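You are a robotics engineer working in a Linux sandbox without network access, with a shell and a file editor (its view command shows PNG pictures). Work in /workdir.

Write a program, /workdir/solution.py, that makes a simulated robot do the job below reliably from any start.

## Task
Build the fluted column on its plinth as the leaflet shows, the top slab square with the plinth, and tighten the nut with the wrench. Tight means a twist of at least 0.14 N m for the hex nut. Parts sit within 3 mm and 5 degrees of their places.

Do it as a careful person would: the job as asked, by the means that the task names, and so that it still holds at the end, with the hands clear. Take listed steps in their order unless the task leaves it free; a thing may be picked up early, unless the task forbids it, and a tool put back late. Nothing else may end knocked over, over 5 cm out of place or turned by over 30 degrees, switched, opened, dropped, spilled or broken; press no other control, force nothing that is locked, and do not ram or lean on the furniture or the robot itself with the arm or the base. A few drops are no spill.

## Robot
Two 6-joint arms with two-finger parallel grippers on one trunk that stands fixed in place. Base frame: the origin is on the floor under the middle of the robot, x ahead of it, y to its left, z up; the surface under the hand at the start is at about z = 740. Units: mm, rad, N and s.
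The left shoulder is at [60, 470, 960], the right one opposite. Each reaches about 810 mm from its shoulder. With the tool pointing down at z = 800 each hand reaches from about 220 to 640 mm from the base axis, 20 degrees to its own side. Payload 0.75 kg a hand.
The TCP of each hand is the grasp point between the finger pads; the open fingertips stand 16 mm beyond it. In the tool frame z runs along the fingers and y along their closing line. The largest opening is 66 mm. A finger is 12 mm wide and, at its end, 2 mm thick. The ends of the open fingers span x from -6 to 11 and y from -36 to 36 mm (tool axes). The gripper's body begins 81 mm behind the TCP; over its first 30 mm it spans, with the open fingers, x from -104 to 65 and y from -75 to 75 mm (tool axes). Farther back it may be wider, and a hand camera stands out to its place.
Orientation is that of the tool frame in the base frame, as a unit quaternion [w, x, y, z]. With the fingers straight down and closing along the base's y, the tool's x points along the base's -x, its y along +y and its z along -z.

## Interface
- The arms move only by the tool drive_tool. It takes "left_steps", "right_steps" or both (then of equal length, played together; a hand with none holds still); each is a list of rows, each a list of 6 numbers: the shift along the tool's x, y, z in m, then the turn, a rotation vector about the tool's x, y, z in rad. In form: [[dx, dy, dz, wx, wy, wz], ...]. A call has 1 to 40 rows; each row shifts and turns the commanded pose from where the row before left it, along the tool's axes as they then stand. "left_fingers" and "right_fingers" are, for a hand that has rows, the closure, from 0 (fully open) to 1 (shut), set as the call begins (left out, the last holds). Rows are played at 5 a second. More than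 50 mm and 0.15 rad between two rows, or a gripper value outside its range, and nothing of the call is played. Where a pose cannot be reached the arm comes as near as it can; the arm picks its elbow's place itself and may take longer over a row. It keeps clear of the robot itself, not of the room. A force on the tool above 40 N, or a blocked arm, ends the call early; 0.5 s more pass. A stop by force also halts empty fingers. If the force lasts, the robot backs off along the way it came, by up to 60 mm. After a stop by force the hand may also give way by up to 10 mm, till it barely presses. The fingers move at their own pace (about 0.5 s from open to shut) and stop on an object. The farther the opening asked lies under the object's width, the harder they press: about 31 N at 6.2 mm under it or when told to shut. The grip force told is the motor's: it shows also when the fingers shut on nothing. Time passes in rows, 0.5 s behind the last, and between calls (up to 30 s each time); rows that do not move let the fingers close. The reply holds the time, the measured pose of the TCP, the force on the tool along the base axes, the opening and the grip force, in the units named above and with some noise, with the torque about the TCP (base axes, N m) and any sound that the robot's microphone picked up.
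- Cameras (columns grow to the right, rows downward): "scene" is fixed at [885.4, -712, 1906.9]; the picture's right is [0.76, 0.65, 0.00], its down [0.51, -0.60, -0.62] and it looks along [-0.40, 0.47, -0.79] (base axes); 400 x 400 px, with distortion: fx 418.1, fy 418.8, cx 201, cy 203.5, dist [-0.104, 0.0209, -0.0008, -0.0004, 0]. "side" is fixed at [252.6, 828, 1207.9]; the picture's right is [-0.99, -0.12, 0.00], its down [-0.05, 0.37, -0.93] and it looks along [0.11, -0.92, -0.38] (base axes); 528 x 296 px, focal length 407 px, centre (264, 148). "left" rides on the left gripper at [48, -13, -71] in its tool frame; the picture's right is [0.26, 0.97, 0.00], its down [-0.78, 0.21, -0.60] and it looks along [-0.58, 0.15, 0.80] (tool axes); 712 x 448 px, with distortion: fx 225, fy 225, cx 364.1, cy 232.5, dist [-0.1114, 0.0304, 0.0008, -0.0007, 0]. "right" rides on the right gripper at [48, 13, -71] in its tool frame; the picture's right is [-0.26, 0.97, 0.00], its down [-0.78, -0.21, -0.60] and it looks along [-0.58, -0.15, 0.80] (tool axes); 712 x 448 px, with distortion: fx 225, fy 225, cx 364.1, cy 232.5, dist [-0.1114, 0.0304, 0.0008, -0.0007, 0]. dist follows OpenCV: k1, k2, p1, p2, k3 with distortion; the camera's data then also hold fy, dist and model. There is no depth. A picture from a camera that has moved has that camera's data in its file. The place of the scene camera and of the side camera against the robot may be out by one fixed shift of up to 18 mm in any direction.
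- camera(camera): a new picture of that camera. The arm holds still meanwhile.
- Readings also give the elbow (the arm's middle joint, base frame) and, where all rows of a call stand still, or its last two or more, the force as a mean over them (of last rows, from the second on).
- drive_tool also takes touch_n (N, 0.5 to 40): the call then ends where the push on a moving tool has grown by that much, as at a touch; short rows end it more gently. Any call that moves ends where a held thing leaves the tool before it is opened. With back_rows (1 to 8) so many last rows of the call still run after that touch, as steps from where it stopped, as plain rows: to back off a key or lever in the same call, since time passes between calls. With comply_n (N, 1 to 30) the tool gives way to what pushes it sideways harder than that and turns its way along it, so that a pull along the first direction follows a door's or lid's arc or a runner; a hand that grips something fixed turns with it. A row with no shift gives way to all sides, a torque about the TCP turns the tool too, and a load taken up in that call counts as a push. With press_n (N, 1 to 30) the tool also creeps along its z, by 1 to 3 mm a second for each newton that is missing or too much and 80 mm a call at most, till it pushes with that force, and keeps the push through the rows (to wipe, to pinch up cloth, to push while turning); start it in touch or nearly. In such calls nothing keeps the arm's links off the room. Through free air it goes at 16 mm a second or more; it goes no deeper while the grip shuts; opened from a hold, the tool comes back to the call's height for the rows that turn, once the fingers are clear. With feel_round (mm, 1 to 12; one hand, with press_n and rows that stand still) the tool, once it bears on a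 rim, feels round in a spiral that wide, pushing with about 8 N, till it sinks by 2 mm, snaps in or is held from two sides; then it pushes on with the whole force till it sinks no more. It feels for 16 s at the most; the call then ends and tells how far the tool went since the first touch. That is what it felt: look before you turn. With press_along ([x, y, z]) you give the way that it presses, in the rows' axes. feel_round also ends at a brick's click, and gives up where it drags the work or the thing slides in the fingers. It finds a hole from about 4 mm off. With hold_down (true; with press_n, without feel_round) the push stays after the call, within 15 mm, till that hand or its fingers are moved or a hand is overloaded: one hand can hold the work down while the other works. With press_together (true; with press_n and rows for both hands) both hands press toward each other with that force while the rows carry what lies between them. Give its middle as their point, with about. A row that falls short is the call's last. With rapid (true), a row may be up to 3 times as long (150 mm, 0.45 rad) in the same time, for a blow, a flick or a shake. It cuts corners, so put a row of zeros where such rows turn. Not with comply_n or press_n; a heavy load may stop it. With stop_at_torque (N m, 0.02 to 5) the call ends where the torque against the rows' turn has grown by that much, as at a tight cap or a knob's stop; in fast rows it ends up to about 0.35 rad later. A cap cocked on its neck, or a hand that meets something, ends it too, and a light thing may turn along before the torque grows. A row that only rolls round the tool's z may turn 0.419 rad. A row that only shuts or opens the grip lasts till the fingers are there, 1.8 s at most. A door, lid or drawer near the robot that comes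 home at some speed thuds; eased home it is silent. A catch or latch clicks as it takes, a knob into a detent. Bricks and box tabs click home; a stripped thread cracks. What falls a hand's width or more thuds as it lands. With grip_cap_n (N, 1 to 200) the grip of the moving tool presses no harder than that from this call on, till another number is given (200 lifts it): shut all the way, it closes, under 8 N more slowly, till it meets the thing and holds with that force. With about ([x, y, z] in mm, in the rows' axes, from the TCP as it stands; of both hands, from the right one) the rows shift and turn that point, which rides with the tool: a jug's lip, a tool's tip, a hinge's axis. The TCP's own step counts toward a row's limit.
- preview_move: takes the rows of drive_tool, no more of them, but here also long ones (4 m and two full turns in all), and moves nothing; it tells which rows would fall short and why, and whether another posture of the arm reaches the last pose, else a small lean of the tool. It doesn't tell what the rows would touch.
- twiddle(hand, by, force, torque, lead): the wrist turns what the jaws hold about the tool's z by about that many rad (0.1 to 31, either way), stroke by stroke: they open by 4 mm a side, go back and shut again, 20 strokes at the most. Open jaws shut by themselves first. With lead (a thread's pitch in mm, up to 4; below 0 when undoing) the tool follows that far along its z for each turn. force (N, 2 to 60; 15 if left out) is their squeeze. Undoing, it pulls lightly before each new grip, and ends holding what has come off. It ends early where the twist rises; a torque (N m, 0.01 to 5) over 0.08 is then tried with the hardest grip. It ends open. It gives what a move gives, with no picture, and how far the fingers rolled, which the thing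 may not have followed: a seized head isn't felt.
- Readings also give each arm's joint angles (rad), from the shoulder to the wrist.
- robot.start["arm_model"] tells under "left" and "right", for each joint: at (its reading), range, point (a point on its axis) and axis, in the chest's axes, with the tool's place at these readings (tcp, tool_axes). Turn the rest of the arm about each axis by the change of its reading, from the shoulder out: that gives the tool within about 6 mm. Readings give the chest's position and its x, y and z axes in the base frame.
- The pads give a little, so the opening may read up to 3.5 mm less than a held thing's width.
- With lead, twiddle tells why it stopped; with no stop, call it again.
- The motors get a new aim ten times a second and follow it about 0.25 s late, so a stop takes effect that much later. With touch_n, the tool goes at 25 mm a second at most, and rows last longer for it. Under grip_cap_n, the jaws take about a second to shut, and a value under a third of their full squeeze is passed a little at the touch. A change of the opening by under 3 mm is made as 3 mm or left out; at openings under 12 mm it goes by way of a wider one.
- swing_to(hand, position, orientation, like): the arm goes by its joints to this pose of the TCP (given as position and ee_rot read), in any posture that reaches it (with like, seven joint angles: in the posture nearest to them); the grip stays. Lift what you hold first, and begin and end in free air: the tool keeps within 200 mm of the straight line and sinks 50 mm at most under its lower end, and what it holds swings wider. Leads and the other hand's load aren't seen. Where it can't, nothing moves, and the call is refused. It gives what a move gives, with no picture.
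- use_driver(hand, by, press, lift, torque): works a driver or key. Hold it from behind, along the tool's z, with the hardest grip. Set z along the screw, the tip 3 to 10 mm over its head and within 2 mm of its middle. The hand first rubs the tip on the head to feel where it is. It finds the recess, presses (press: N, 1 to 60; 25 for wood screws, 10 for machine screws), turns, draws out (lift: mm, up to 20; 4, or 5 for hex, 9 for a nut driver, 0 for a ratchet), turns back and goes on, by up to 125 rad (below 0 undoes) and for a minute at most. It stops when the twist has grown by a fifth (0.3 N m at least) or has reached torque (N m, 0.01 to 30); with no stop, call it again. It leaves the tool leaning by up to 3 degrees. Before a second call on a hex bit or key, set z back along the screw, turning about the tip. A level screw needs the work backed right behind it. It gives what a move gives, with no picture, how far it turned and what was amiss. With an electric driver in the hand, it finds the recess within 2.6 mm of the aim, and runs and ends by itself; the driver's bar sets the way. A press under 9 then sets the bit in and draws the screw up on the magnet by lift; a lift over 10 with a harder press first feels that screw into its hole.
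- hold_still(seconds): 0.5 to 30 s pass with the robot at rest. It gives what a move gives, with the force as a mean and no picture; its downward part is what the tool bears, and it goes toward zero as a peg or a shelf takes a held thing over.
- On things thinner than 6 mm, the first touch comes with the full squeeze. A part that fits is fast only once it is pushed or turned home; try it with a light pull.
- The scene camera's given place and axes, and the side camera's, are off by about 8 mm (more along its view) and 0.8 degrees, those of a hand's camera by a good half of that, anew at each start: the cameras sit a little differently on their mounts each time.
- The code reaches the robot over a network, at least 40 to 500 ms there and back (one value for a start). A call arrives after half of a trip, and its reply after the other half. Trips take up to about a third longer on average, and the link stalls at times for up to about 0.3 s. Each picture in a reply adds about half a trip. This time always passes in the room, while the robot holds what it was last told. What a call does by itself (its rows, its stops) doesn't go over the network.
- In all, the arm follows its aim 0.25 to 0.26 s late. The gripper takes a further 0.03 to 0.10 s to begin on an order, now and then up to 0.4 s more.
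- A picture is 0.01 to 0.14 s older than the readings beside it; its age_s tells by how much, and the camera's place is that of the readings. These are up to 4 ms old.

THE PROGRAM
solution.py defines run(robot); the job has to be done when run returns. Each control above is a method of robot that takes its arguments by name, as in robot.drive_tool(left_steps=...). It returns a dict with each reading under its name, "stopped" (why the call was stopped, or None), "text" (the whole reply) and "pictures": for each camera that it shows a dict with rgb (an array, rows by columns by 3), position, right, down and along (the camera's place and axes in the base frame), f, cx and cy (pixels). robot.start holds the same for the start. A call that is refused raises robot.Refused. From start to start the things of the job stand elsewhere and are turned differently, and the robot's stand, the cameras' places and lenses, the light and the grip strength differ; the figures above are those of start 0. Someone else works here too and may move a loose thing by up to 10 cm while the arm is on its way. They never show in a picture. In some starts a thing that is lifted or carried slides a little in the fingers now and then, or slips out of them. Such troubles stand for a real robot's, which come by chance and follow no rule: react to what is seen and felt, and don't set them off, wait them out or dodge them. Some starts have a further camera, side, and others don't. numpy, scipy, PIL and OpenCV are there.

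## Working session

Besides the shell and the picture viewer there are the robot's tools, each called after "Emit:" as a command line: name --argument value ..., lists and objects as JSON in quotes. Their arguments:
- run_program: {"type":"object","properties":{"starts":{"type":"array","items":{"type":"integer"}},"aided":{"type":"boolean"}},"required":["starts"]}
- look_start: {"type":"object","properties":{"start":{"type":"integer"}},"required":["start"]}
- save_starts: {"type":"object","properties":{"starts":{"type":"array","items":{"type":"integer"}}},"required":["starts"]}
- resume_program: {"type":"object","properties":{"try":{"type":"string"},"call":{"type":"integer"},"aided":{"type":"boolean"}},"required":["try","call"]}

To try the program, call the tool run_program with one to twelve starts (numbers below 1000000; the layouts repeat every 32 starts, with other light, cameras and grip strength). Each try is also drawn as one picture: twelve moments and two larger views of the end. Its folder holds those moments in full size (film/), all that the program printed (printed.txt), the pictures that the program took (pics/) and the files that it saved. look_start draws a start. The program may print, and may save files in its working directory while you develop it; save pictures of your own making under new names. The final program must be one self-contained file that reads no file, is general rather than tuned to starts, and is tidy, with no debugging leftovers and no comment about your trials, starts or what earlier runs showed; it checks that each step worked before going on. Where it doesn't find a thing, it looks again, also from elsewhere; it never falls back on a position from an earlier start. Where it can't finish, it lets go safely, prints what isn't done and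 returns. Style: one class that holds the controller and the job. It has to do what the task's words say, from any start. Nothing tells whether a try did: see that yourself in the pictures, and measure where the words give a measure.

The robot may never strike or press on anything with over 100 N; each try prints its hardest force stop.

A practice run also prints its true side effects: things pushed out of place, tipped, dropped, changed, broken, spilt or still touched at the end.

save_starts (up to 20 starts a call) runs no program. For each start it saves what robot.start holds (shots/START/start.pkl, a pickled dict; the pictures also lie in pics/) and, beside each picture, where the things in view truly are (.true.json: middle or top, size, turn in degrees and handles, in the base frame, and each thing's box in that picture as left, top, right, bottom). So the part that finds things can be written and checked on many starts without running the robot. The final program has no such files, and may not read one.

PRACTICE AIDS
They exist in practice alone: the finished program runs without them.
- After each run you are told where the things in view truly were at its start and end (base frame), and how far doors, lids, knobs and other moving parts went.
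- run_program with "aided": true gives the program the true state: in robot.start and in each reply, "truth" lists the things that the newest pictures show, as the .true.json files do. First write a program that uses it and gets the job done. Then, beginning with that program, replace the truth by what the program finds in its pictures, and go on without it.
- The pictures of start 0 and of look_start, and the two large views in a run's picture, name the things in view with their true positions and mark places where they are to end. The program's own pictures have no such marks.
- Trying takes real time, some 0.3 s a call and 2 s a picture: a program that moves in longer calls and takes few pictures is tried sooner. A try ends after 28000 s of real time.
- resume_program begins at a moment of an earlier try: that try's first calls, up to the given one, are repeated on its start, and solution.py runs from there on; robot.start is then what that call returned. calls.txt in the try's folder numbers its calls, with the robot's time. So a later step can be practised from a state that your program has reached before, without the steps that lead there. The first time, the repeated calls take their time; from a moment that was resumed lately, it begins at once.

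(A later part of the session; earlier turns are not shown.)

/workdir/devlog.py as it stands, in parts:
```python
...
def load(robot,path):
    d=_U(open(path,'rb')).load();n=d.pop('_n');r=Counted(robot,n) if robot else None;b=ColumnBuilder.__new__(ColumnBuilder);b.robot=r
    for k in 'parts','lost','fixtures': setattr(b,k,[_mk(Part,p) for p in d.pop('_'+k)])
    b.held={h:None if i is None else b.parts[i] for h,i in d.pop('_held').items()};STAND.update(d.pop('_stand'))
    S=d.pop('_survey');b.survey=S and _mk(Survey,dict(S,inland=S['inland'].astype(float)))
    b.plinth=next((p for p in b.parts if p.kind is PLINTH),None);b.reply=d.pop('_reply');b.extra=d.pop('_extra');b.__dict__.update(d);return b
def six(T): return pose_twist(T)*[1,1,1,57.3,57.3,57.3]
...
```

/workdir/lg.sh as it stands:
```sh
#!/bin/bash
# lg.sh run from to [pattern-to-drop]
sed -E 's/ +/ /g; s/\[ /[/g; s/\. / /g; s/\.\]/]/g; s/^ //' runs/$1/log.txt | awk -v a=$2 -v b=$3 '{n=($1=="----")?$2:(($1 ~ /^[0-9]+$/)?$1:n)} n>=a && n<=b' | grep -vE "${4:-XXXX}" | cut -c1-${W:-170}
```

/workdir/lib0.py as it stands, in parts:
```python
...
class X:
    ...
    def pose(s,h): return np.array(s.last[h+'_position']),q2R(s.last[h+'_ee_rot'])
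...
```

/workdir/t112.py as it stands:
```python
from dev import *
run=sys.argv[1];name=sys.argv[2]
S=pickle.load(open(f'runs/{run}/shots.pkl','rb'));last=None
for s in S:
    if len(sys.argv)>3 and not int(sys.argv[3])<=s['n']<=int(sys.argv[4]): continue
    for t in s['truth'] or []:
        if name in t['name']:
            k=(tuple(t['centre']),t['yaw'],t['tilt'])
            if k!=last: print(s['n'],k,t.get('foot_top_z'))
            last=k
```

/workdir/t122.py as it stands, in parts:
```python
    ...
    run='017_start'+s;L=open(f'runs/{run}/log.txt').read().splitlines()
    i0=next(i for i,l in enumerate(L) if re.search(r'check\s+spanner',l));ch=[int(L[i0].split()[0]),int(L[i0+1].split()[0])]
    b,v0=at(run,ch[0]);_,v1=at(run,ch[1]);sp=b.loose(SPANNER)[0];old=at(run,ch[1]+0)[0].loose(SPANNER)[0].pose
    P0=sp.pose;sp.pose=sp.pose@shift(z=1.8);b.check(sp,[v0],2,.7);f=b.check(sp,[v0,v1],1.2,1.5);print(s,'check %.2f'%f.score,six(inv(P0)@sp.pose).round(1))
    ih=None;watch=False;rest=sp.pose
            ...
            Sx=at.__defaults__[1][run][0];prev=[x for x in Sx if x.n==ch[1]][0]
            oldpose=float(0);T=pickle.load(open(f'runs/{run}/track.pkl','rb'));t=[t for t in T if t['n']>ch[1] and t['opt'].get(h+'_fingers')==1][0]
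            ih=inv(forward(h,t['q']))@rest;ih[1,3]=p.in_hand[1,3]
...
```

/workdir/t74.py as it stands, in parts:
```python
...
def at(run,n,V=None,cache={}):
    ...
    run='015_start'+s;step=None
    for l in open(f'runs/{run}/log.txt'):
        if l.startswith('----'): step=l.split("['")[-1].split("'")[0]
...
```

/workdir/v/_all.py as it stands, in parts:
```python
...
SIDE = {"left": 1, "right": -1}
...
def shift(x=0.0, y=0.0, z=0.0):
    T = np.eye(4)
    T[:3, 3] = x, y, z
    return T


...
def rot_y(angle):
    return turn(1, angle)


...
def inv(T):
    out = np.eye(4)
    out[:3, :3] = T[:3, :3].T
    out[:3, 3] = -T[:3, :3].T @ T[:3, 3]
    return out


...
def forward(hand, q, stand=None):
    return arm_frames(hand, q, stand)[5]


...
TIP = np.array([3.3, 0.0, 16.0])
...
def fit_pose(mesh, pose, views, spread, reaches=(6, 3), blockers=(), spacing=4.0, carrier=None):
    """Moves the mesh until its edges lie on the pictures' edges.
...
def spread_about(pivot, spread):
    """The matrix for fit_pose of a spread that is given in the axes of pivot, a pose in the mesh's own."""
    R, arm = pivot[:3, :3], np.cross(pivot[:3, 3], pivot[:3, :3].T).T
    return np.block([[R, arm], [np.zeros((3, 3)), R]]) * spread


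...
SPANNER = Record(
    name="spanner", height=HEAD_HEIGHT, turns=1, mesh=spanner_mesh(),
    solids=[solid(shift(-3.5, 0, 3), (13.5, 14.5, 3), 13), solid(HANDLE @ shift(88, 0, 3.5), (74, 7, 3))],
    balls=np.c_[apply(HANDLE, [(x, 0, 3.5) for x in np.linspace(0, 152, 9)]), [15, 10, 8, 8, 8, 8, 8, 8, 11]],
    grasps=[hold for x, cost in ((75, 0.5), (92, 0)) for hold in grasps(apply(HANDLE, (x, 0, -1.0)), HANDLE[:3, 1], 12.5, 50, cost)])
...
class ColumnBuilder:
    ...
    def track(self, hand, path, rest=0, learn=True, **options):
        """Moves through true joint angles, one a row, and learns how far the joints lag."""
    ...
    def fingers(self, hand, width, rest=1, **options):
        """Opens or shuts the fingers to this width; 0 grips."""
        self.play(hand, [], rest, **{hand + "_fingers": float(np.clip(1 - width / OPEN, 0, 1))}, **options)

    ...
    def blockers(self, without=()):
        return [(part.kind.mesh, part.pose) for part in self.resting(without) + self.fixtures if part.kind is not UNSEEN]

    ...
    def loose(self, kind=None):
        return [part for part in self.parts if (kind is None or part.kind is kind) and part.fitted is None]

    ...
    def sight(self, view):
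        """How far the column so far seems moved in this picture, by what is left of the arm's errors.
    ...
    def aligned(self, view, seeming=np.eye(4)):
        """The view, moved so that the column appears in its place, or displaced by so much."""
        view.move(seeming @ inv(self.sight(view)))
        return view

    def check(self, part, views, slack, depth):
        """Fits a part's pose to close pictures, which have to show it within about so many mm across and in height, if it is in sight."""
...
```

```bash
cd /workdir && W=230 ./lg.sh 017_start171 1140 1178 "zzzz" ; python3 t112.py 017_start171 spanner 1140 1180 | cut -c1-160; cat devlog.py | cut -c1-260
```

```text
1142 1992s check spanner score 0.57 n209 moved [-0.1 -0.4 0.1 0 -0 -0.3]
1144 1995s check spanner score 0.56 n451 moved [0.2 -0 -0.1 -0 -0 0 ]
1148 2001s take spanner left w12.5 lean -10 cost 4.8 width 12.3 at [292 18 756]
1152 2007s gauge score 0.61 n211 doubt [0.1 0.2 0.4] moved [-0.3 0.7 -2.4 3.4 1.8 0.2] local [0.4 0.6 1.5]
1156 2012s gauge score 0.66 n381 doubt [0.1 0.2 0.2] moved [0.1 0.3 -0.4 -0.6 0.2 0.2] local [0.4 1 0.6]
1156 2012s watch dist 174 elev 38 az-own 92
1158 2018s guide z199.0 calls 1 off [-1.5 0 -0.8 0.2 -0 0.1] F[-7 7 -1]
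1160 2018s gauge score 0.55 n323 doubt [0.1 0.2 0.2] moved [0.2 0.2 4 -0.8 -1.8 0.3] local [0.4 0.3 0.3]
1167 2027s guide z199.0 calls 7 off [-0.6 -0.5 -1.6 0.2 0.1 0.1] F[-4 3 -2]
1169 2031s guide z199.0 calls 2 off [-0.4 -0.4 1.6 0.5 0.1 -0.8] F[-9 9 1]
1171 2031s gauge score 0.56 n328 doubt [0.1 0.2 0.2] moved [-0.5 -1.5 3 -1.6 -1.2 -0.9] local [1.9 -0.8 2.5]
1171 2031s on_flats True jaw [-1.9 -2.4 2.6 -1.2 -1.2] radial-15 yaw -61 nut T[1 -6 203] y-151.0 t2 slab T[1 -6 188] y-88.0 t2
1172 2035s twist_felt -0.12 turned 0 w12.3
1174 2035s gauge score 0.57 n305 doubt [0.1 0.2 0.2] moved [-0.1 0.6 -0.6 2.2 -0.3 0.2] local [1.3 -0.7 0.7]
1174 2035s on_flats True jaw [0.2 0.6 1.9 2.6 -0.2] radial-33 yaw -80 nut T[1 -1 201] y-166.0 t0 slab T[1 -1 186] y-88.0 t0
1175 2039s twist_felt -0.11 turned 16 w12.3
1177 2039s gauge score 0.58 n300 doubt [0.1 0.2 0.2] moved [0.1 -0.3 1.1 0 -0.6 0 ] local [1 -0.7 -0.1]
1177 2039s on_flats True jaw [-0.2 0.2 2.3 0.2 -0.6] radial-43 yaw -90 nut T[1 -1 201] y-176.0 t0 slab T[1 0 186] y-89.0 t0
1142 ((295.0, 94.0, 759.0), -90.0, 2) [754.0, 764.0]
1152 ((377.0, 82.0, 947.0), -28.0, 2) [939.0, 954.0]
1155 ((377.0, 83.0, 945.0), -28.0, 2) [937.0, 953.0]
1159 ((433.0, 128.0, 941.0), -73.0, 4) [931.0, 952.0]
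1160 ((433.0, 128.0, 942.0), -73.0, 4) [931.0, 952.0]
1170 ((443.0, 112.0, 942.0), -75.0, 2) [935.0, 950.0]
1173 ((469.0, 114.0, 943.0), -93.0, 1) [937.0, 949.0]
1176 ((483.0, 113.0, 941.0), -103.0, 2) [934.0, 949.0]
1179 ((478.0, 136.0, 950.0), -98.0, 3) [942.0, 959.0]
1180 ((478.0, 136.0, 951.0), -98.0, 3) [942.0, 959.0]

import pickle,time,traceback
np.set_printoptions(precision=2,suppress=True,linewidth=170)
class OutOfTime(BaseException): pass
class Counted:
    cap=1e9
    def __init__(s,robot,n=0): s._r=robot;s.n=n;s.start=robot.start;s.Refused=robot.Refused;s.truth=robot.start.get('truth');s.t=robot.start.get('t',0);s.seen={t['name']:t for t in s.truth or []}
    def __getattr__(s,k):
        f=getattr(s._r,k)
        def g(**a):
            if s.t>s.cap: raise OutOfTime()
            s.n+=1;o=f(**a);s.t=o.get('t',s.t)
            if o.get('stopped') or any('out of reach' in k or 'fall short' in k for k in o): print('   !! call',s.n,k,o.get('stopped'),[k_+': '+str(o[k_])[:150] for k_ in o if 'reach' in k_ or 'short' in k_])
            for k_ in o:
                if 'sound' in k_ or 'heard' in k_: print('   ~~ call',s.n,k_,o[k_])
            if 'truth' in o and o.get('pictures'):
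                s.truth=o['truth']
                for t in s.truth: s.seen[t['name']]=t
            return o
        return g
def pack(views): return [{k:x for k,x in v.__dict__.items() if k not in('tones','clear')} for v in views]

import glob
KIND={'fluted stave':STAVE,'base ring':BASE_RING,'thin neck ring':NECK_RING,'flared ring':FLARED_RING,'square top slab':SLAB,'steel strap':STRAP,'hex nut':NUT,'spanner':SPANNER,'column plinth':PLINTH}
LEAF={0:(607,-260,-7),4:(740,-200,0),38:(700,-275,1),45:(660,-85,5),52:(620,-270,3),63:(700,-140,-3)}
def truth_pose(t):
    k=KIND[t['name']];T=shift(*t['centre'][:2],t['foot_top_z'][0])@rot_z(deg(t['yaw']))
    if k is PLINTH: T=T@rot_z(np.pi/2)
    if k is SPANNER: T=T@shift(76.5,2,1)@rot_z(deg(13.8))
    if k is STAVE and t['tilt']>45: T=shift(*t['centre'])@rot_z(deg(t['yaw']))@rot_y(-np.pi/2)@shift(z=-81)
    return T
def fixtures_for(P,leaf=None):
    x,y,a=leaf or (P[0,3]+200,P[1,3]-220,0)
    return [Part(BOARD,P@shift(-155,30)),Part(RACK,P@shift(-30,240)),Part(LEAFLET,shift(x,y,P[2,3])@rot_z(deg(a))@shift(97))]
KINDS={k.name:k for k in [*KIND.values(),BOARD,RACK,LEAFLET]};KINDS['unseen']=UNSEEN;UNSEEN.name='unseen'
class _P(pickle.Pickler):
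    def persistent_id(s,o): return o.name if isinstance(o,Record) and any(o is k for k in KINDS.values()) else None
class _U(pickle.Unpickler):
    def persistent_load(s,n): return KINDS[n]
def _mk(cls,d):
    o=cls.__new__(cls);o.__dict__.update(d);return o
def save(b,name=None,**extra):
    d={k:v for k,v in b.__dict__.items() if k not in('robot','reply','parts','held','plinth','lost','fixtures','survey') and not callable(v)}
    for k in 'parts','lost','fixtures': d['_'+k]=[dict(p.__dict__) for p in getattr(b,k)]
    d['_held']={h:b.parts.index(p) if p else None for h,p in b.held.items()};d['_stand']=dict(STAND)
    d['_survey']=b.survey and dict(b.survey.__dict__,views=[],layers={},inland=b.survey.inland.astype(np.float16))
    d['_reply']={k:v for k,v in b.reply.items() if k!='pictures'};d['_n']=b.robot.n;d['_extra']=extra
    _P(open(name or 'ck_%d.pkl'%b.robot.n,'wb')).dump(d)
def load(robot,path):
    d=_U(open(path,'rb')).load();n=d.pop('_n');r=Counted(robot,n) if robot else None;b=ColumnBuilder.__new__(ColumnBuilder);b.robot=r
    for k in 'parts','lost','fixtures': setattr(b,k,[_mk(Part,p) for p in d.pop('_'+k)])
    b.held={h:None if i is None else b.parts[i] for h,i in d.pop('_held').items()};STAND.update(d.pop('_stand'))
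    S=d.pop('_survey');b.survey=S and _mk(Survey,dict(S,inland=S['inland'].astype(float)))
    b.plinth=next((p for p in b.parts if p.kind is PLINTH),None);b.reply=d.pop('_reply');b.extra=d.pop('_extra');b.__dict__.update(d);return b
def six(T): return pose_twist(T)*[1,1,1,57.3,57.3,57.3]
def spy(name,after=None,before=None):
    f=getattr(ColumnBuilder,name)
    def g(b,*a,**k):
        pre=before(b,*a,**k) if before else None
        o=f(b,*a,**k)
        if after:
            m=after(b,o,pre,*a,**k)
            if m is not None: print('%4d %5.0fs %-7s'%(b.robot.n,b.robot.t,name),m,flush=True)
        return o
    setattr(ColumnBuilder,name,g)
SHOTS=[]
def _shot(b,o,pre,*a,**k):
    SHOTS.append(dict(n=b.robot.n,local=b.local,view={k:x for k,x in o.__dict__.items() if k not in('tones','clear','rgb')},errors=b.errors,truth=b.robot.truth,
                      parts=[(p.kind.name,p.pose,p.in_hand,[h for h in SIDE if b.held[h] is p],p.fitted) for p in b.parts]))
def true_near(b,part):
    c=apply(inv(b.G)@part.pose,part.kind.mesh.middle);L=[t for t in b.robot.truth or [] if KIND.get(t['name']) is part.kind]
    if not L: return ''
    t=min(L,key=lambda t:np.linalg.norm(t['centre']-c));return 'TRUE c%s yaw %s tilt %s'%(np.array(t['centre'])-c,t['yaw'],t['tilt'])
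TRACK=[]
def _pl_before(b,hand,commands,rest=0,**k): return b.read_joints(hand),b.command[hand].copy(),b.robot.t
def _pl_after(b,o,pre,hand,commands,rest=0,**k):
    TRACK.append(dict(n=b.robot.n,hand=hand,q0=pre[0],c0=pre[1],t0=pre[2],t=b.robot.t,commands=np.array(commands),rest=rest,q=b.read_joints(hand),ok=o,opt=k,aim=b.__dict__.get('_aim'),held=b.held[hand] and b.held[hand].kind.name,F=b.reply[hand+'_contact_force'
def _tr_before(b,hand,path,*a,**k): b._aim=path[-1]-b.errors[hand][:6]
def dump_track(): pickle.dump(TRACK,open('track.pkl','wb'));pickle.dump(SHOTS,open('shots.pkl','wb'))
def to_file():
    import builtins
    f=open('log.txt','w');globals()['print']=lambda *a,**k:builtins.print(*a,file=f,flush=True)
def spies():
    to_file()
    spy('picture',_shot);spy('play',_pl_after,_pl_before);spy('track',None,_tr_before)
    spy('take',lambda b,o,pre,p,c,**k:'%s %s w%.1f lean %.0f cost %.1f width %.1f at %s'%(p.kind.name,c.hand,c.grasp.width,np.degrees(c.grasp.lean),c.cost,b.width(c.hand),p.pose[:3,3].round()))
    spy('check',lambda b,o,pre,p,*a,**k:'%s score %.2f n%d moved %s'%(p.kind.name,o.score,o.count,six(inv(pre)@o.pose).round(1)),lambda b,p,*a,**k:p.pose)
    spy('gauge',lambda b,o,pre,h,*a,**k:'score %.2f n%d doubt %s moved %s local %s'%(o.score,o.count,o.doubt[:3].round(1),six(inv(pre)@o.pose).round(1),(apply(b.local,b.tool(h)[:3,3])-b.tool(h)[:3,3]).round(1)),lambda b,h,*a,**k:b.held[h].in_hand)
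    spy('guide',lambda b,o,pre,h,P,*a,**k:'z%.1f calls %d off %s F%s'%(P[-1][2,3]-b.plinth.pose[2,3],b.robot.n-pre,(-o*[1,1,1,57.3,57.3,57.3]).round(1),np.round(b.reply[h+'_contact_force'])),lambda b,*a,**k:b.robot.n)
    spy('spot_nut',lambda b,o,pre,p,v:'z%.2f behind %.0f %s'%(p.pose[2,3]-b.plinth.pose[2,3]-STRAP_TOP,np.degrees(o),tr(b,NUT)))
    spy('twist_felt',lambda b,o,pre,h:'%.2f turned %.0f w%.1f'%(o,np.degrees(b.turned),b.width(h)))
    def _w(b,o,pre,h,P,e):
        if not b.watcher: return 'NO WATCHER'
        d=(b.tool(b.watcher)@MOUNT[b.watcher])[:3,3]-P[-1][:3,3];own=(b.tool(h)@MOUNT[h])[:3,3]-P[-1][:3,3]
        return 'dist %.0f elev %.0f az-own %.0f'%(np.linalg.norm(d),np.degrees(np.arcsin(unit(d)[2])),np.degrees(wrap(np.arctan2(d[1],d[0])-np.arctan2(own[1],own[0]),2*np.pi)))
    spy('watch',_w)
    def _f(b,o,pre,h,A):
        a=b.jaw_angle(h,A);J=rot_z(-a)@inv(A)@b.load_pose(h);r=np.degrees(wrap(heading(b.load_pose(h))-np.arctan2(*(A[:3,3]-SHOULDER[h])[1::-1]),2*np.pi))
        return '%s jaw %s radial%+.0f yaw %.0f nut %s slab %s'%(o,six(J).round(1)[:5],r,np.degrees(heading(b.load_pose(h))),tr(b,NUT),tr(b,SLAB))
    spy('on_flats',lambda b,o,pre,h,ax,*a:_f(b,o,pre,h,ax));spy('recount',lambda b,o,pre,p:'turned %.0f tight %s strap %s'%(np.degrees(b.turned),b.tight,tr(b,STRAP)))
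    spy('plan_strokes',lambda b,o,pre,p:'%s lean %.0f sweep %.0f cost %.1f'%(o.hand,np.degrees(o.grasp.lean),np.degrees(o.sweep),o.cost))
    spy('let_go',lambda b,o,pre,h,P,*a:'off %s %s'%(six(inv(P)@pre.pose).round(1),true_rel(b,pre)),lambda b,h,*a:b.held[h])
def true_rel(b,part):
    c=apply(inv(b.G)@part.pose,part.kind.mesh.middle);L=[t for t in b.robot.truth or [] if KIND.get(t['name']) is part.kind]
    if not L: return ''
    t=min(L,key=lambda t:np.linalg.norm(t['centre']-c));P=apply(inv(b.G),b.plinth.pose[:3,3]);d=np.array(t['centre'])-P.round()
    return 'TRUE %s r%.1f az%.0f yaw %s tilt %s'%(d,np.hypot(*d[:2]),np.degrees(np.arctan2(d[1],d[0])),t['yaw'],t['tilt'])

def tr(b,kind):
    L=[t for t in b.robot.truth or [] if KIND.get(t['name']) is kind]
    if not L: return 'unseen'
    t=L[0];P=apply(inv(b.G),b.plinth.pose[:3,3]).round();return 'T%s y%s t%s'%(np.array(t['centre'])-P,t['yaw'],t['tilt'])
def fm(b,h,A):
    F=np.array(b.reply.get(h+'_mean force',b.reply[h+'_contact_force']),float);M=np.array(b.reply[h+'_wrist_torque'],float);r=(b.tool(h)[:3,3]-A[:3,3])/1000
    return 'F%s tz%.2f w%.1f g%.1f'%(F.round(0),(M+np.cross(r,F))[2],b.width(h),b.reply[h+'_finger_force'])

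def stock_text(b):
    out=[]
    for p in b.loose():
        c=apply(p.pose,p.kind.mesh.middle);out.append('%s%s%s'%(p.kind.name[:6],c.round().astype(int).tolist(),'' if is_level(p.pose) else '/'))
    return 'fitted %d missing %s | %s'%(len(b.column()),[k.name for k in KIND.values() if b.missing(k)],' '.join(out))
def _workplace(b,o,pre):
    t=b.robot.seen.get('column plinth');b.G=np.eye(4)
    if t: b.G=b.plinth.pose@inv(min(alike(PLINTH,truth_pose(t)),key=lambda T:abs(heading(T))))
    return 'plinth %s G %s fixtures %s'%(b.plinth.pose[:3,3].round(1),(b.plinth.pose[:3,3]-apply(inv(b.G),b.plinth.pose[:3,3])).round(1),[(f.kind.name,f.pose[:2,3].round().tolist()) for f in b.fixtures])
def _adv(b):
    save(b);dump_track();print('---- %4d %5.0fs cpu %.0f  next: %s%s'%(b.robot.n,b.robot.t,time.process_time(),[w for w,_,_ in b.steps_left()][:1],' (in doubt)'*b.in_doubt))
def job_spies():
    spies()
    spy('find_workplace',_workplace);spy('advance',None,_adv);spy('take_stock',lambda b,o,pre,v:'%d views '%len(v)+stock_text(b))
    spy('inspect_nut',lambda b,o,pre,p:'score %.2f n%d tilt %.0f z %.1f %s'%(o.score,o.count,np.degrees(np.arccos(min(1,p.pose[2,2]))),p.pose[2,3]-b.table,true_near(b,p)))
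    spy('tug_clear',lambda b,o,pre,p,*a:p.kind.name);spy('lay_flat',lambda b,o,pre,p:'%s'%o);spy('set_aside',lambda b,o,pre,g:'%s %s'%([p.kind.name for p in g],o));spy('free_hand',lambda b,o,pre,h:h)
    def note(b,kind,fits):
        if len(fits)==1 and hasattr(fits[0],'likeness') and b.plinth and b.off_axis(fits[0].pose)<45 and len(b.column())>1: print('     still_there',kind.name,'score %.2f n%d likeness %.2f'%(fits[0].score,fits[0].count,fits[0].likeness))
    ColumnBuilder.note=note
def guarded(b,f):
    try: f()
    except OutOfTime: print('OUT OF TIME')
    except Exception: print(traceback.format_exc())
    dump_track();import resource,builtins
    m='END calls %d t %.0f cpu %.0f rss %d left %s'%(b.robot.n,b.robot.t,time.process_time(),resource.getrusage(resource.RUSAGE_SELF).ru_maxrss//1000,list(dict.fromkeys(w for w,_,_ in b.steps_left()))[:2]);print(m);builtins.print(m)
```

```bash
cd /workdir && cat > t123.py <<'EOF'
from t74 import *
for a in sys.argv[1:]:
    run=a;L=open(f'runs/{run}/log.txt').read().splitlines()
    i0=next((i for i,l in enumerate(L) if re.search(r'check\s+spanner',l)),None)
    if i0 is None: continue
    ch=[int(L[i0].split()[0]),int(L[i0+1].split()[0])]
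    b,v0=at(run,ch[0]);_,v1=at(run,ch[1]);sp=b.loose(SPANNER)[0]
    P0=sp.pose;sp.pose=sp.pose@shift(z=1.8);b.check(sp,[v0],2,.7);f=b.check(sp,[v0,v1],1.2,1.5);print(a,'check %.2f'%f.score,six(inv(P0)@sp.pose).round(1))
    rest=sp.pose;G=[int(l.split()[0]) for l in L[i0+2:] if ' gauge ' in l][:2];S=[v.n for v in at.__defaults__[1][run][0]]
    for n in G:
        b,v=at(run,n);h=next(h for h in SIDE if b.held[h]);p=b.held[h]
        V=[v] if v.hand==h else [at(run,S[S.index(n)-1])[1],v]
        T=pickle.load(open(f'runs/{run}/track.pkl','rb'));t=[t for t in T if t['n']>ch[1] and t['opt'].get(h+'_fingers')==1][0]
        ih=inv(forward(h,t['q']))@rest;ih[1,3]=p.in_hand[1,3]
        if len(V)>1: V[1]=b.aligned(V[1],b.sight(V[0]))
        pivot=inv(ih)@shift(*TIP);give=np.array([1,1,1,.12,1,.4]);loosely,firmly=(spread_about(pivot,give*s) for s in ([1.5,.7,2,.06,.06,.06],[.6,.5,.6,.025,.004,.025]))
        out=[]
        for ang in (-.12,-.08,-.04,0,.04,.08,.12):
            f=fit_pose(SPANNER.mesh,ih@pivot@rot_y(ang)@inv(pivot),V,loosely,(8,4,3),b.blockers(),carrier=h);d=six(inv(ih)@f.pose)
            out.append('%.2f/%d z%.1f p%.1f r%.1f'%(f.score,f.count,d[2],d[4],d[3]))
        f=fit_pose(SPANNER.mesh,ih,V,firmly,(8,4,3),b.blockers(),carrier=h)
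        print('  ',n,len(V),'firm %.2f/%d'%(f.score,f.count),six(inv(ih)@f.pose).round(1),'\n       ',' | '.join(out))
EOF
ls runs | grep 017 | tr '\n' ' '; python3 t123.py 017_start171 017_start169 017_start182 017_start164 017_start172 017_start176 017_start184 017_start189 2>&1 | cut -c1-260
```

```text
017_start161 017_start164 017_start167 017_start169 017_start171 017_start172 017_start176 017_start179 017_start182 017_start184 017_start187 017_start189 017_start171 check 0.68 [-0.3  0.   0.4 -0.1 -0.  -0.1]
   1152 1 firm 0.28/224 [-0.3 -1.6 -0.7  0.  -0.  -0.2] 
        0.36/220 z12.3 p-8.5 r-1.6 | 0.36/223 z5.8 p-3.9 r-0.8 | 0.38/219 z5.9 p-4.9 r-0.8 | 0.34/220 z-0.3 p-2.3 r-0.3 | 0.27/223 z-4.2 p2.3 r0.5 | 0.30/225 z-9.1 p4.2 r0.8 | 0.30/228 z-10.5 p5.0 r1.0
   1156 2 firm 0.33/404 [ 1.2  1.8  1.3 -0.2 -0.   1.3] 
        0.41/353 z11.9 p-7.4 r-1.5 | 0.47/376 z5.3 p-3.3 r-0.9 | 0.45/378 z4.5 p-2.3 r-0.7 | 0.43/388 z3.9 p0.4 r0.0 | 0.30/399 z-0.6 p1.0 r-0.0 | 0.28/410 z-3.8 p3.5 r0.6 | 0.25/344 z-12.4 p6.0 r1.4
017_start169 check 0.67 [ 0.2 -1.7  0.9 -1.4  0.7 -0.3]
   691 1 firm 0.35/207 [ 0.4 -0.4  0.3 -0.  -0.   0.3] 
        0.42/205 z9.7 p-5.9 r-1.3 | 0.39/208 z8.5 p-3.0 r-0.6 | 0.37/210 z1.7 p-0.0 r-0.1 | 0.37/204 z-1.2 p1.3 r0.2 | 0.38/210 z-2.1 p1.8 r0.3 | 0.25/214 z-5.8 p5.0 r1.1 | 0.25/221 z-8.3 p4.5 r1.0
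   695 2 firm 0.45/365 [ 0.6  1.5  1.9 -0.2 -0.   1.4] 
        0.46/368 z7.9 p-4.1 r-1.2 | 0.43/366 z6.7 p-1.9 r-0.5 | 0.49/373 z3.2 p0.1 r-0.4 | 0.48/365 z2.1 p0.5 r-0.2 | 0.41/369 z2.7 p0.1 r-0.0 | 0.30/359 z-0.9 p2.0 r0.4 | 0.24/342 z-10.6 p5.6 r1.3
017_start182 check 0.59 [ 0.9  0.6 -1.5 -1.5  0.6  0.7]
   1207 1 firm 0.34/217 [-0.7  0.4  0.7  0.  -0.1 -0.2] 
        0.37/214 z11.2 p-6.9 r-2.0 | 0.38/217 z6.1 p-4.8 r-1.1 | 0.35/214 z6.0 p-4.5 r-1.3 | 0.37/217 z1.5 p-2.4 r-0.5 | 0.30/222 z0.9 p0.0 r0.1 | 0.35/221 z-4.8 p4.9 r1.3 | 0.34/227 z-10.5 p7.1 r1.6
   1211 2 firm 0.32/370 [ 0.5  2.3  0.8 -0.3  0.   0.7] 
        0.31/369 z6.1 p-3.8 r-1.5 | 0.31/374 z5.3 p-2.7 r-1.4 | 0.29/379 z1.8 p-0.9 r-0.7 | 0.31/378 z1.0 p-0.4 r-0.5 | 0.35/382 z0.5 p0.0 r-0.3 | 0.29/353 z-3.7 p3.7 r0.8 | 0.23/349 z-12.0 p6.6 r1.5
017_start172 check 0.70 [-0.4  0.3 -0.  -0.7  0.1  0.1]
   597 1 firm 0.41/211 [-0.4 -0.9 -1.1  0.1  0.1  0.3] 
        0.42/214 z12.4 p-8.1 r-1.7 | 0.39/212 z10.8 p-6.4 r-1.3 | 0.42/207 z0.5 p-1.8 r-0.4 | 0.44/206 z-2.0 p-0.2 r-0.0 | 0.42/209 z-3.3 p1.3 r0.4 | 0.41/215 z-10.7 p5.1 r1.5 | 0.41/213 z-9.8 p4.8 r1.2
   601 2 firm 0.34/365 [-0.8 -2.2 -1.9 -0.1  0.3 -1. ] 
        0.34/329 z12.9 p-7.6 r-1.8 | 0.37/317 z7.7 p-6.4 r-1.4 | 0.42/348 z2.0 p-3.3 r-0.9 | 0.40/361 z-2.6 p-0.3 r-0.1 | 0.41/372 z-3.0 p0.2 r-0.0 | 0.35/389 z-5.7 p2.7 r0.6 | 0.35/361 z-10.0 p5.7 r1.5
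017_start176 check 0.70 [-0.9 -0.6  1.7 -1.   0.3 -0.3]
   770 1 firm 0.34/189 [-0.3  1.1 -0.6 -0.   0.1  0.2] 
        0.52/195 z11.2 p-8.3 r-2.0 | 0.55/191 z5.2 p-5.6 r-1.3 | 0.55/192 z5.2 p-5.7 r-1.4 | 0.56/196 z4.9 p-5.5 r-1.4 | 0.62/197 z-3.0 p1.5 r0.3 | 0.60/201 z-6.3 p2.8 r0.6 | 0.59/199 z-7.9 p3.5 r0.8
   774 2 firm 0.59/393 [ 1.7  0.9  2.7 -0.1 -0.3  0.3] 
        0.47/374 z11.3 p-7.9 r-1.9 | 0.43/370 z6.6 p-4.9 r-1.3 | 0.61/385 z4.8 p-1.0 r-0.2 | 0.61/387 z4.9 p-1.0 r-0.2 | 0.55/391 z1.0 p-0.1 r-0.3 | 0.53/362 z-3.9 p2.6 r0.7 | 0.49/337 z-12.7 p4.9 r1.2
017_start189 check 0.58 [-0.6  0.6 -1.2 -0.9  0.7  0.3]
   862 1 firm 0.37/234 [ 0.1  1.2 -0.2 -0.2 -0.1  0.6] 
        0.59/235 z4.5 p-2.6 r-1.2 | 0.60/223 z4.5 p-2.5 r-1.2 | 0.59/227 z4.4 p-2.6 r-1.1 | 0.38/234 z-0.1 p-0.3 r-0.2 | 0.33/243 z-4.4 p2.3 r0.7 | 0.31/248 z-4.7 p2.6 r0.9 | 0.27/251 z-9.0 p4.8 r1.1
   866 2 firm 0.46/456 [-0.3 -2.6 -0.9  0.3  0.1 -0.7] 
        0.46/410 z9.5 p-4.6 r-1.4 | 0.48/444 z5.1 p-3.1 r-1.0 | 0.47/445 z-0.4 p-1.1 r-0.2 | 0.45/457 z-0.7 p-0.5 r0.2 | 0.45/476 z-4.1 p3.1 r0.7 | 0.39/473 z-4.3 p3.3 r0.5 | 0.34/468 z-7.0 p5.1 r1.3
```

```bash
cd /workdir && sed -i "s/forward(h,t\['q'\])/forward(h,t['q']+b.errors[h][:6])/" t122.py t123.py && python3 t123.py 017_start171 017_start169 017_start182 017_start172 017_start176 017_start189 2>&1 | cut -c1-260; python3 t122.py 171 169 | cut -c1-170 | grep -v "^   7[3-9]\|^   1[12][89012]"
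```

```text
017_start171 check 0.68 [-0.3  0.   0.4 -0.1 -0.  -0.1]
   1152 1 firm 0.62/224 [ 0.3  0.7  1.2  0.1  0.4 -0. ] 
        0.46/223 z12.7 p-6.8 r-1.7 | 0.44/222 z6.7 p-4.5 r-1.1 | 0.67/227 z0.9 p1.0 r0.2 | 0.67/225 z-2.8 p2.3 r0.6 | 0.67/223 z-2.7 p2.3 r0.6 | 0.68/225 z-2.8 p2.4 r0.6 | 0.62/228 z-8.6 p4.4 r1.1
   1156 2 firm 0.60/383 [-0.1 -1.2 -0.3  0.2  0.7 -0.5] 
        0.45/346 z6.0 p-4.8 r-1.1 | 0.44/353 z4.2 p-2.3 r-0.5 | 0.68/385 z-2.4 p2.3 r0.5 | 0.68/385 z-2.3 p2.2 r0.5 | 0.67/383 z-2.3 p2.3 r0.6 | 0.68/385 z-2.3 p2.2 r0.5 | 0.58/381 z-6.7 p3.7 r0.8
017_start169 check 0.67 [ 0.2 -1.7  0.9 -1.4  0.7 -0.3]
   691 1 firm 0.71/218 [-0.3  0.   0.3 -0.1 -0.1  0. ] 
        0.45/231 z12.6 p-8.5 r-2.1 | 0.70/219 z5.6 p-1.8 r-0.6 | 0.70/219 z5.4 p-1.8 r-0.6 | 0.71/220 z0.4 p-0.1 r-0.2 | 0.71/221 z0.4 p-0.1 r-0.2 | 0.62/222 z-5.7 p2.2 r0.3 | 0.43/227 z-9.8 p7.2 r1.9
   695 2 firm 0.66/378 [-0.3 -0.1  0.4 -0.  -0.1  0. ] 
        0.40/399 z8.3 p-6.3 r-1.6 | 0.64/374 z2.7 p-1.0 r-0.4 | 0.64/375 z2.7 p-0.9 r-0.4 | 0.63/382 z2.4 p-0.8 r-0.4 | 0.65/379 z0.7 p-0.2 r-0.2 | 0.48/381 z-4.2 p4.7 r0.9 | 0.42/387 z-6.9 p6.0 r1.7
017_start182 check 0.59 [ 0.9  0.6 -1.5 -1.5  0.6  0.7]
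   1207 1 firm 0.66/226 [ 0.2 -0.1  0.1  0.1  0.  -0.3] 
        0.40/217 z11.1 p-8.4 r-2.0 | 0.41/216 z5.8 p-6.0 r-1.5 | 0.64/223 z5.2 p-1.9 r-0.2 | 0.67/223 z0.2 p0.0 r0.1 | 0.67/222 z0.1 p0.0 r0.2 | 0.61/225 z-3.7 p1.5 r0.5 | 0.32/237 z-9.4 p5.0 r1.3
   1211 2 firm 0.37/350 [ 1.   2.6  0.2 -0.2  0.1  0.7] 
        0.30/380 z6.8 p-5.8 r-1.9 | 0.30/376 z5.5 p-4.2 r-1.5 | 0.39/356 z-0.0 p0.3 r-0.2 | 0.38/355 z0.0 p0.4 r-0.1 | 0.38/354 z-0.2 p1.2 r0.2 | 0.31/350 z-5.0 p3.4 r0.6 | 0.26/361 z-12.6 p6.3 r1.5
017_start172 check 0.70 [-0.4  0.3 -0.  -0.7  0.1  0.1]
   597 1 firm 0.56/226 [0.2 0.4 0.2 0.1 0.2 0.2] 
        0.40/225 z11.3 p-7.3 r-1.9 | 0.59/233 z5.2 p-1.0 r-0.1 | 0.58/230 z-0.3 p0.9 r0.2 | 0.58/230 z-0.4 p0.9 r0.2 | 0.58/231 z-0.4 p0.9 r0.3 | 0.52/220 z-7.3 p3.3 r0.8 | 0.47/220 z-9.4 p4.0 r1.0
   601 2 firm 0.60/362 [ 0.  -0.5 -0.2  0.1  0.3  0.2] 
        0.37/354 z7.7 p-5.5 r-1.2 | 0.48/388 z3.8 p-0.6 r-0.2 | 0.61/363 z-1.0 p1.2 r0.3 | 0.62/361 z-1.1 p1.3 r0.3 | 0.62/361 z-1.2 p1.4 r0.4 | 0.62/362 z-1.3 p1.4 r0.4 | 0.42/335 z-9.3 p7.6 r2.2
017_start176 check 0.70 [-0.9 -0.6  1.7 -1.   0.3 -0.3]
   770 1 firm 0.71/200 [ 1.2 -0.1  0.7  0.  -0.1 -0.1] 
        0.53/201 z11.8 p-8.6 r-1.9 | 0.55/202 z7.9 p-7.0 r-1.7 | 0.71/199 z1.0 p-0.2 r0.0 | 0.71/199 z1.1 p-0.2 r0.0 | 0.71/203 z1.0 p-0.2 r-0.0 | 0.64/200 z-5.5 p2.2 r0.5 | 0.58/202 z-5.6 p2.5 r0.6
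   774 2 firm 0.62/382 [ 1.2  0.4  1.  -0.  -0.   0.6] 
        0.49/371 z6.6 p-3.7 r-0.8 | 0.62/380 z1.2 p-0.1 r0.1 | 0.62/383 z1.5 p-0.2 r0.2 | 0.62/382 z1.5 p-0.2 r0.2 | 0.62/381 z1.5 p-0.2 r0.2 | 0.45/354 z-5.9 p5.7 r1.4 | 0.41/353 z-10.8 p8.5 r2.1
017_start189 check 0.58 [-0.6  0.6 -1.2 -0.9  0.7  0.3]
   862 1 firm 0.62/224 [ 1.  -0.7  0.3  0.1 -0.1 -0.5] 
        0.40/206 z9.5 p-7.0 r-1.8 | 0.35/208 z6.2 p-4.5 r-1.4 | 0.60/226 z4.2 p-1.4 r-0.6 | 0.63/226 z0.8 p-0.2 r-0.4 | 0.63/227 z0.4 p-0.2 r0.0 | 0.60/227 z-4.0 p1.5 r0.3 | 0.38/234 z-9.1 p6.4 r1.6
   866 2 firm 0.57/434 [ 1.2  0.3 -0.  -0.1  0.   0.4] 
        0.36/429 z8.5 p-4.7 r-1.0 | 0.47/435 z2.7 p-2.0 r-0.3 | 0.62/442 z1.2 p-0.6 r-0.2 | 0.56/437 z-0.3 p0.0 r-0.0 | 0.57/435 z-0.4 p0.1 r-0.1 | 0.48/446 z-1.8 p2.6 r0.5 | 0.35/450 z-9.4 p6.3 r1.1
171 check 0.68 [-0.3  0.   0.4 -0.1 -0.  -0.1]
   1152 0.69 [-0.4 -0.9 -2.2  0.7  2.1 -0.5] z 3.8 tilt 2.2 | old ('0.61', '[-0.3  0.7 -2.4  3.4  1.8  0.2]') 2
   1156 0.68 [ 0.4  2.  -0.2 -0.1  0.2  0.8] z 1.6 tilt 2.8 | old ('0.66', '[ 0.1  0.3 -0.4 -0.6  0.2  0.2]') 2
   1160 0.61 [-0.  -0.3  3.5 -0.7 -2.3 -0. ] z 4.5 tilt 3.5 | old ('0.55', '[ 0.2  0.2  4.  -0.8 -1.8  0.3]') 4
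   1171 0.59 [-0.2 -1.1  2.5 -0.3 -1.3 -0.7] z 3.6 tilt 2.4 | old ('0.56', '[-0.5 -1.5  3.  -1.6 -1.2 -0.9]') 2
   1174 0.66 [-0.1  0.1 -0.1 -0.1 -0.2  0. ] z 2.9 tilt 0.7 | old ('0.57', '[-0.1  0.6 -0.6  2.2 -0.3  0.2]') 1
   1177 0.66 [ 0.2  1.   0.4  0.3 -0.4  0.5] z 2.0 tilt 2.9 | old ('0.58', '[ 0.1 -0.3  1.1  0.  -0.6  0. ]') 2
169 check 0.67 [ 0.2 -1.7  0.9 -1.4  0.7 -0.3]
   691 0.71 [-0.3  0.   0.3 -0.1 -0.1  0. ] z 6.7 tilt 1.4 | old ('0.55', '[-0.2  0.1  0.1 -5.8  0.8  0. ]') 2
   695 0.64 [-0.2 -0.9  2.3 -1.1 -0.6 -0.3] z 7.1 tilt 2.3 | old ('0.63', '[ 0.3  1.1 -1.4  6.4  0.2  0.7]') 2
   700 0.54 [ 0.2  0.5 -0.4  0.4 -0.4  0.1] z 3.7 tilt 3.1 | old ('0.55', '[ 0.1 -0.3  2.5  0.2 -1.6 -0.2]') 3
   705 0.60 [ 0.4  1.9  2.3  1.1 -1.9  0.8] z 3.0 tilt 2.2 | old ('0.56', '[ 0.3  0.2  1.6 -5.6  0.5  0.3]') 2
   708 0.55 [-0.1 -0.6 -1.6  0.2  0.5 -0.4] z 5.2 tilt 4.1 | old ('0.53', '[-0.8 -1.8  0.5 -4.1 -0.3 -1.3]') 4
   712 0.54 [-0.5 -1.4  6.  -1.6 -2.5 -0.4] z 14.0 tilt 7.4 | old ('0.55', '[-0.  -1.8  7.5  5.6 -7.1 -0.6]') 8
   717 0.56 [-0.2 -1.4  7.6 -0.8 -3.7 -0.6] z 4.7 tilt 0.9 | old ('0.53', '[ 0.6  1.6 -0.4 -2.3  2.6  0.8]') 0
   727 0.57 [ 0.   0.   0.3 -0.1 -0.6  0. ] z 7.5 tilt 4.0 | old ('0.58', '[-0.1  0.5  0.5  5.6 -2.4  0.1]') 4
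```

```bash
cd /workdir && for s in 161 182; do grep -n "inspect_nut\|Looking\|take .*nut\|tug_clear" runs/017_start$s/log.txt | cut -c1-170 | head -20; echo; done; grep -n "neck\|Looking\|Could" runs/017_start167/log.txt | cut -c1-200 | head -40
```

```text
170: 561   999s inspect_nut score 0.48 n173 tilt 62 z 10.6 TRUE c[0.04 0.42 0.93] yaw -90.0 tilt 57
173:Looking again, because the nut is not between the fingers.
179: 653  1175s inspect_nut score 0.52 n176 tilt 90 z 11.2 TRUE c[-0.52  0.23  0.83] yaw -78.0 tilt 90
183: 665  1202s take    nut left w15.0 lean -80 cost 13.6 width 13.8 at [354. 200. 751.]
185: 669  1212s tug_clear nut
186: 678  1231s inspect_nut score 0.50 n220 tilt 88 z 6.7 TRUE c[-0.57  0.51 -0.84] yaw -78.0 tilt 90
188:Looking again, because there is no way to carry the nut.
194: 755  1379s inspect_nut score 0.53 n215 tilt 90 z 6.2 TRUE c[ 0.3   1.16 -0.25] yaw -78.0 tilt 90
198: 765  1395s take    nut left w15.0 lean 40 cost 9.4 width 13.8 at [391. 117. 745.]
200: 769  1402s tug_clear nut
201: 778  1419s inspect_nut score 0.52 n223 tilt 90 z 5.7 TRUE c[-0.08  0.57  1.33] yaw -80.0 tilt 90
205: 789  1439s take    nut left w15.0 lean -70 cost 9.8 width 13.8 at [375.  96. 745.]
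207: 793  1445s tug_clear nut
208: 802  1457s inspect_nut score 0.55 n221 tilt 89 z 6.7 TRUE c[-0.43  0.07  0.26] yaw -80.0 tilt 90
217: 836  1520s inspect_nut score 0.52 n243 tilt 90 z 6.0 TRUE c[0.14 0.66 0.95] yaw -80.0 tilt 90
221: 845  1536s take    nut left w15.0 lean -80 cost 8.4 width 12.2 at [357.  97. 745.]
223: 849  1542s tug_clear nut
224: 858  1564s inspect_nut score 0.49 n244 tilt 90 z 5.4 TRUE c[0.65 0.25 0.58] yaw 48.0 tilt 90
228: 869  1586s take    nut left w15.0 lean -80 cost 8.8 width 13.8 at [333.  97. 744.]
230: 873  1594s tug_clear nut

92:Looking again, because there is no way to carry the stave.
115:Looking again, because the left arm was stopped: stopped in row 5 (left hand): the held thing left the tool; the commanded pose is now the measured one.
156:Looking again, because the right arm cannot reach that far.
223: 784  1283s inspect_nut score 0.63 n242 tilt 43 z 12.2 TRUE c[ 0.29 -1.09 -2.45] yaw -93.0 tilt 41
226:Looking again, because the nut is not between the fingers.
232: 874  1442s inspect_nut score 0.74 n225 tilt 0 z 5.5 TRUE c[-0.6 -0.1 -0.6] yaw -92.0 tilt 0
235: 883  1455s take    nut left w13.0 lean -30 cost 7.2 width 12.1 at [372.   0. 742.]
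327:Looking again, because the left arm cannot turn that far.

4:  70   117s take_stock 20 views fitted 1 missing [] | stave[205, 218, 819] stave[335, 330, 819] stave[537, 24, 818] stave[277, 40, 824] stave[514, 342, 817] stave[511, 75, 818] stave[519, 160, 818] 
100:----  312   519s cpu 35  next: ['fit the neck ring']
101: 320   537s check   neck ring score 0.68 n183 moved [ 0.5  0.3  0.7 -0.   0.   0.2]
102: 322   539s check   neck ring score 0.64 n374 moved [ 0.   0.   0.2 -0.   0.   0. ]
103: 325   544s take    neck ring right w10.0 lean -20 cost 3.4 width 8.8 at [ 292. -386.  739.]
109:Looking again, because the right arm was stopped: stopped in row 29 (right hand): the held thing left the tool; the commanded pose is now the measured one.
110:----  336   568s cpu 36  next: ['fit the neck ring'] (in doubt)
121:     still_there neck ring score 0.23 n694 likeness 0.34
122:     still_there neck ring score 0.00 n3 likeness 0.26
123:     still_there neck ring score -0.09 n100 likeness 0.30
124: 409   695s take_stock 20 views fitted 10 missing ['neck ring'] | top sl[477, -464, 745] flared[472, -208, 745] spanne[233, 38, 758] strap[486, -174, 756]/ nut[284, -57, 755]/
125:Looking again, because no neck ring is to be seen.
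126:----  409   695s cpu 45  next: ['fit the neck ring'] (in doubt)
137:     still_there neck ring score 0.20 n682 likeness 0.30
138:     still_there neck ring score 0.03 n22 likeness 0.26
139: 475   813s take_stock 20 views fitted 10 missing ['neck ring'] | top sl[477, -464, 745] flared[472, -208, 745] spanne[233, 38, 758] strap[486, -174, 756]/ nut[285, -57, 755]/
140:Looking again, because no neck ring is to be seen.
141:----  475   813s cpu 54  next: ['fit the neck ring'] (in doubt)
152:     still_there neck ring score 0.21 n809 likeness 0.31
153:     still_there neck ring score 0.01 n8 likeness 0.24
154: 541   931s take_stock 20 views fitted 10 missing ['neck ring'] | top sl[477, -464, 745] flared[472, -208, 745] spanne[232, 39, 759] strap[486, -174, 756]/ nut[285, -57, 758]
155:Looking again, because no neck ring is to be seen.
156:----  541   931s cpu 64  next: ['fit the neck ring'] (in doubt)
167:     still_there neck ring score 0.21 n746 likeness 0.32
168: 607  1048s take_stock 20 views fitted 10 missing ['neck ring'] | top sl[477, -464, 745] flared[472, -208, 745] spanne[233, 39, 758] strap[486, -174, 756]/ nut[285, -56, 756]/
169:Looking again, because no neck ring is to be seen.
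170:----  607  1048s cpu 74  next: ['fit the neck ring'] (in doubt)
181:     still_there neck ring score 0.13 n326 likeness 0.30
182:     still_there neck ring score 0.01 n9 likeness 0.26
183: 673  1168s take_stock 20 views fitted 10 missing ['neck ring'] | top sl[478, -464, 745] flared[472, -208, 745] spanne[233, 38, 759] strap[486, -174, 756]/ nut[285, -57, 758]
184:Looking again, because no neck ring is to be seen.
185:----  673  1168s cpu 85  next: ['fit the neck ring'] (in doubt)
196:     still_there neck ring score 0.12 n311 likeness 0.30
197:     still_there neck ring score 0.01 n9 likeness 0.30
198: 739  1286s take_stock 20 views fitted 10 missing ['neck ring'] | top sl[477, -464, 745] flared[472, -208, 745] spanne[233, 39, 758] strap[486, -174, 756]/ nut[285, -57, 759]
199:Looking again, because no neck ring is to be seen.
202:Not done: fit the neck ring, fit the flared ring, fit the top slab, fit the strap, fit the nut, run the nut down, tighten the nut.
203:END calls 741 t 1298 cpu 96 rss 336 left ['fit the neck ring', 'fit the flared ring']
```

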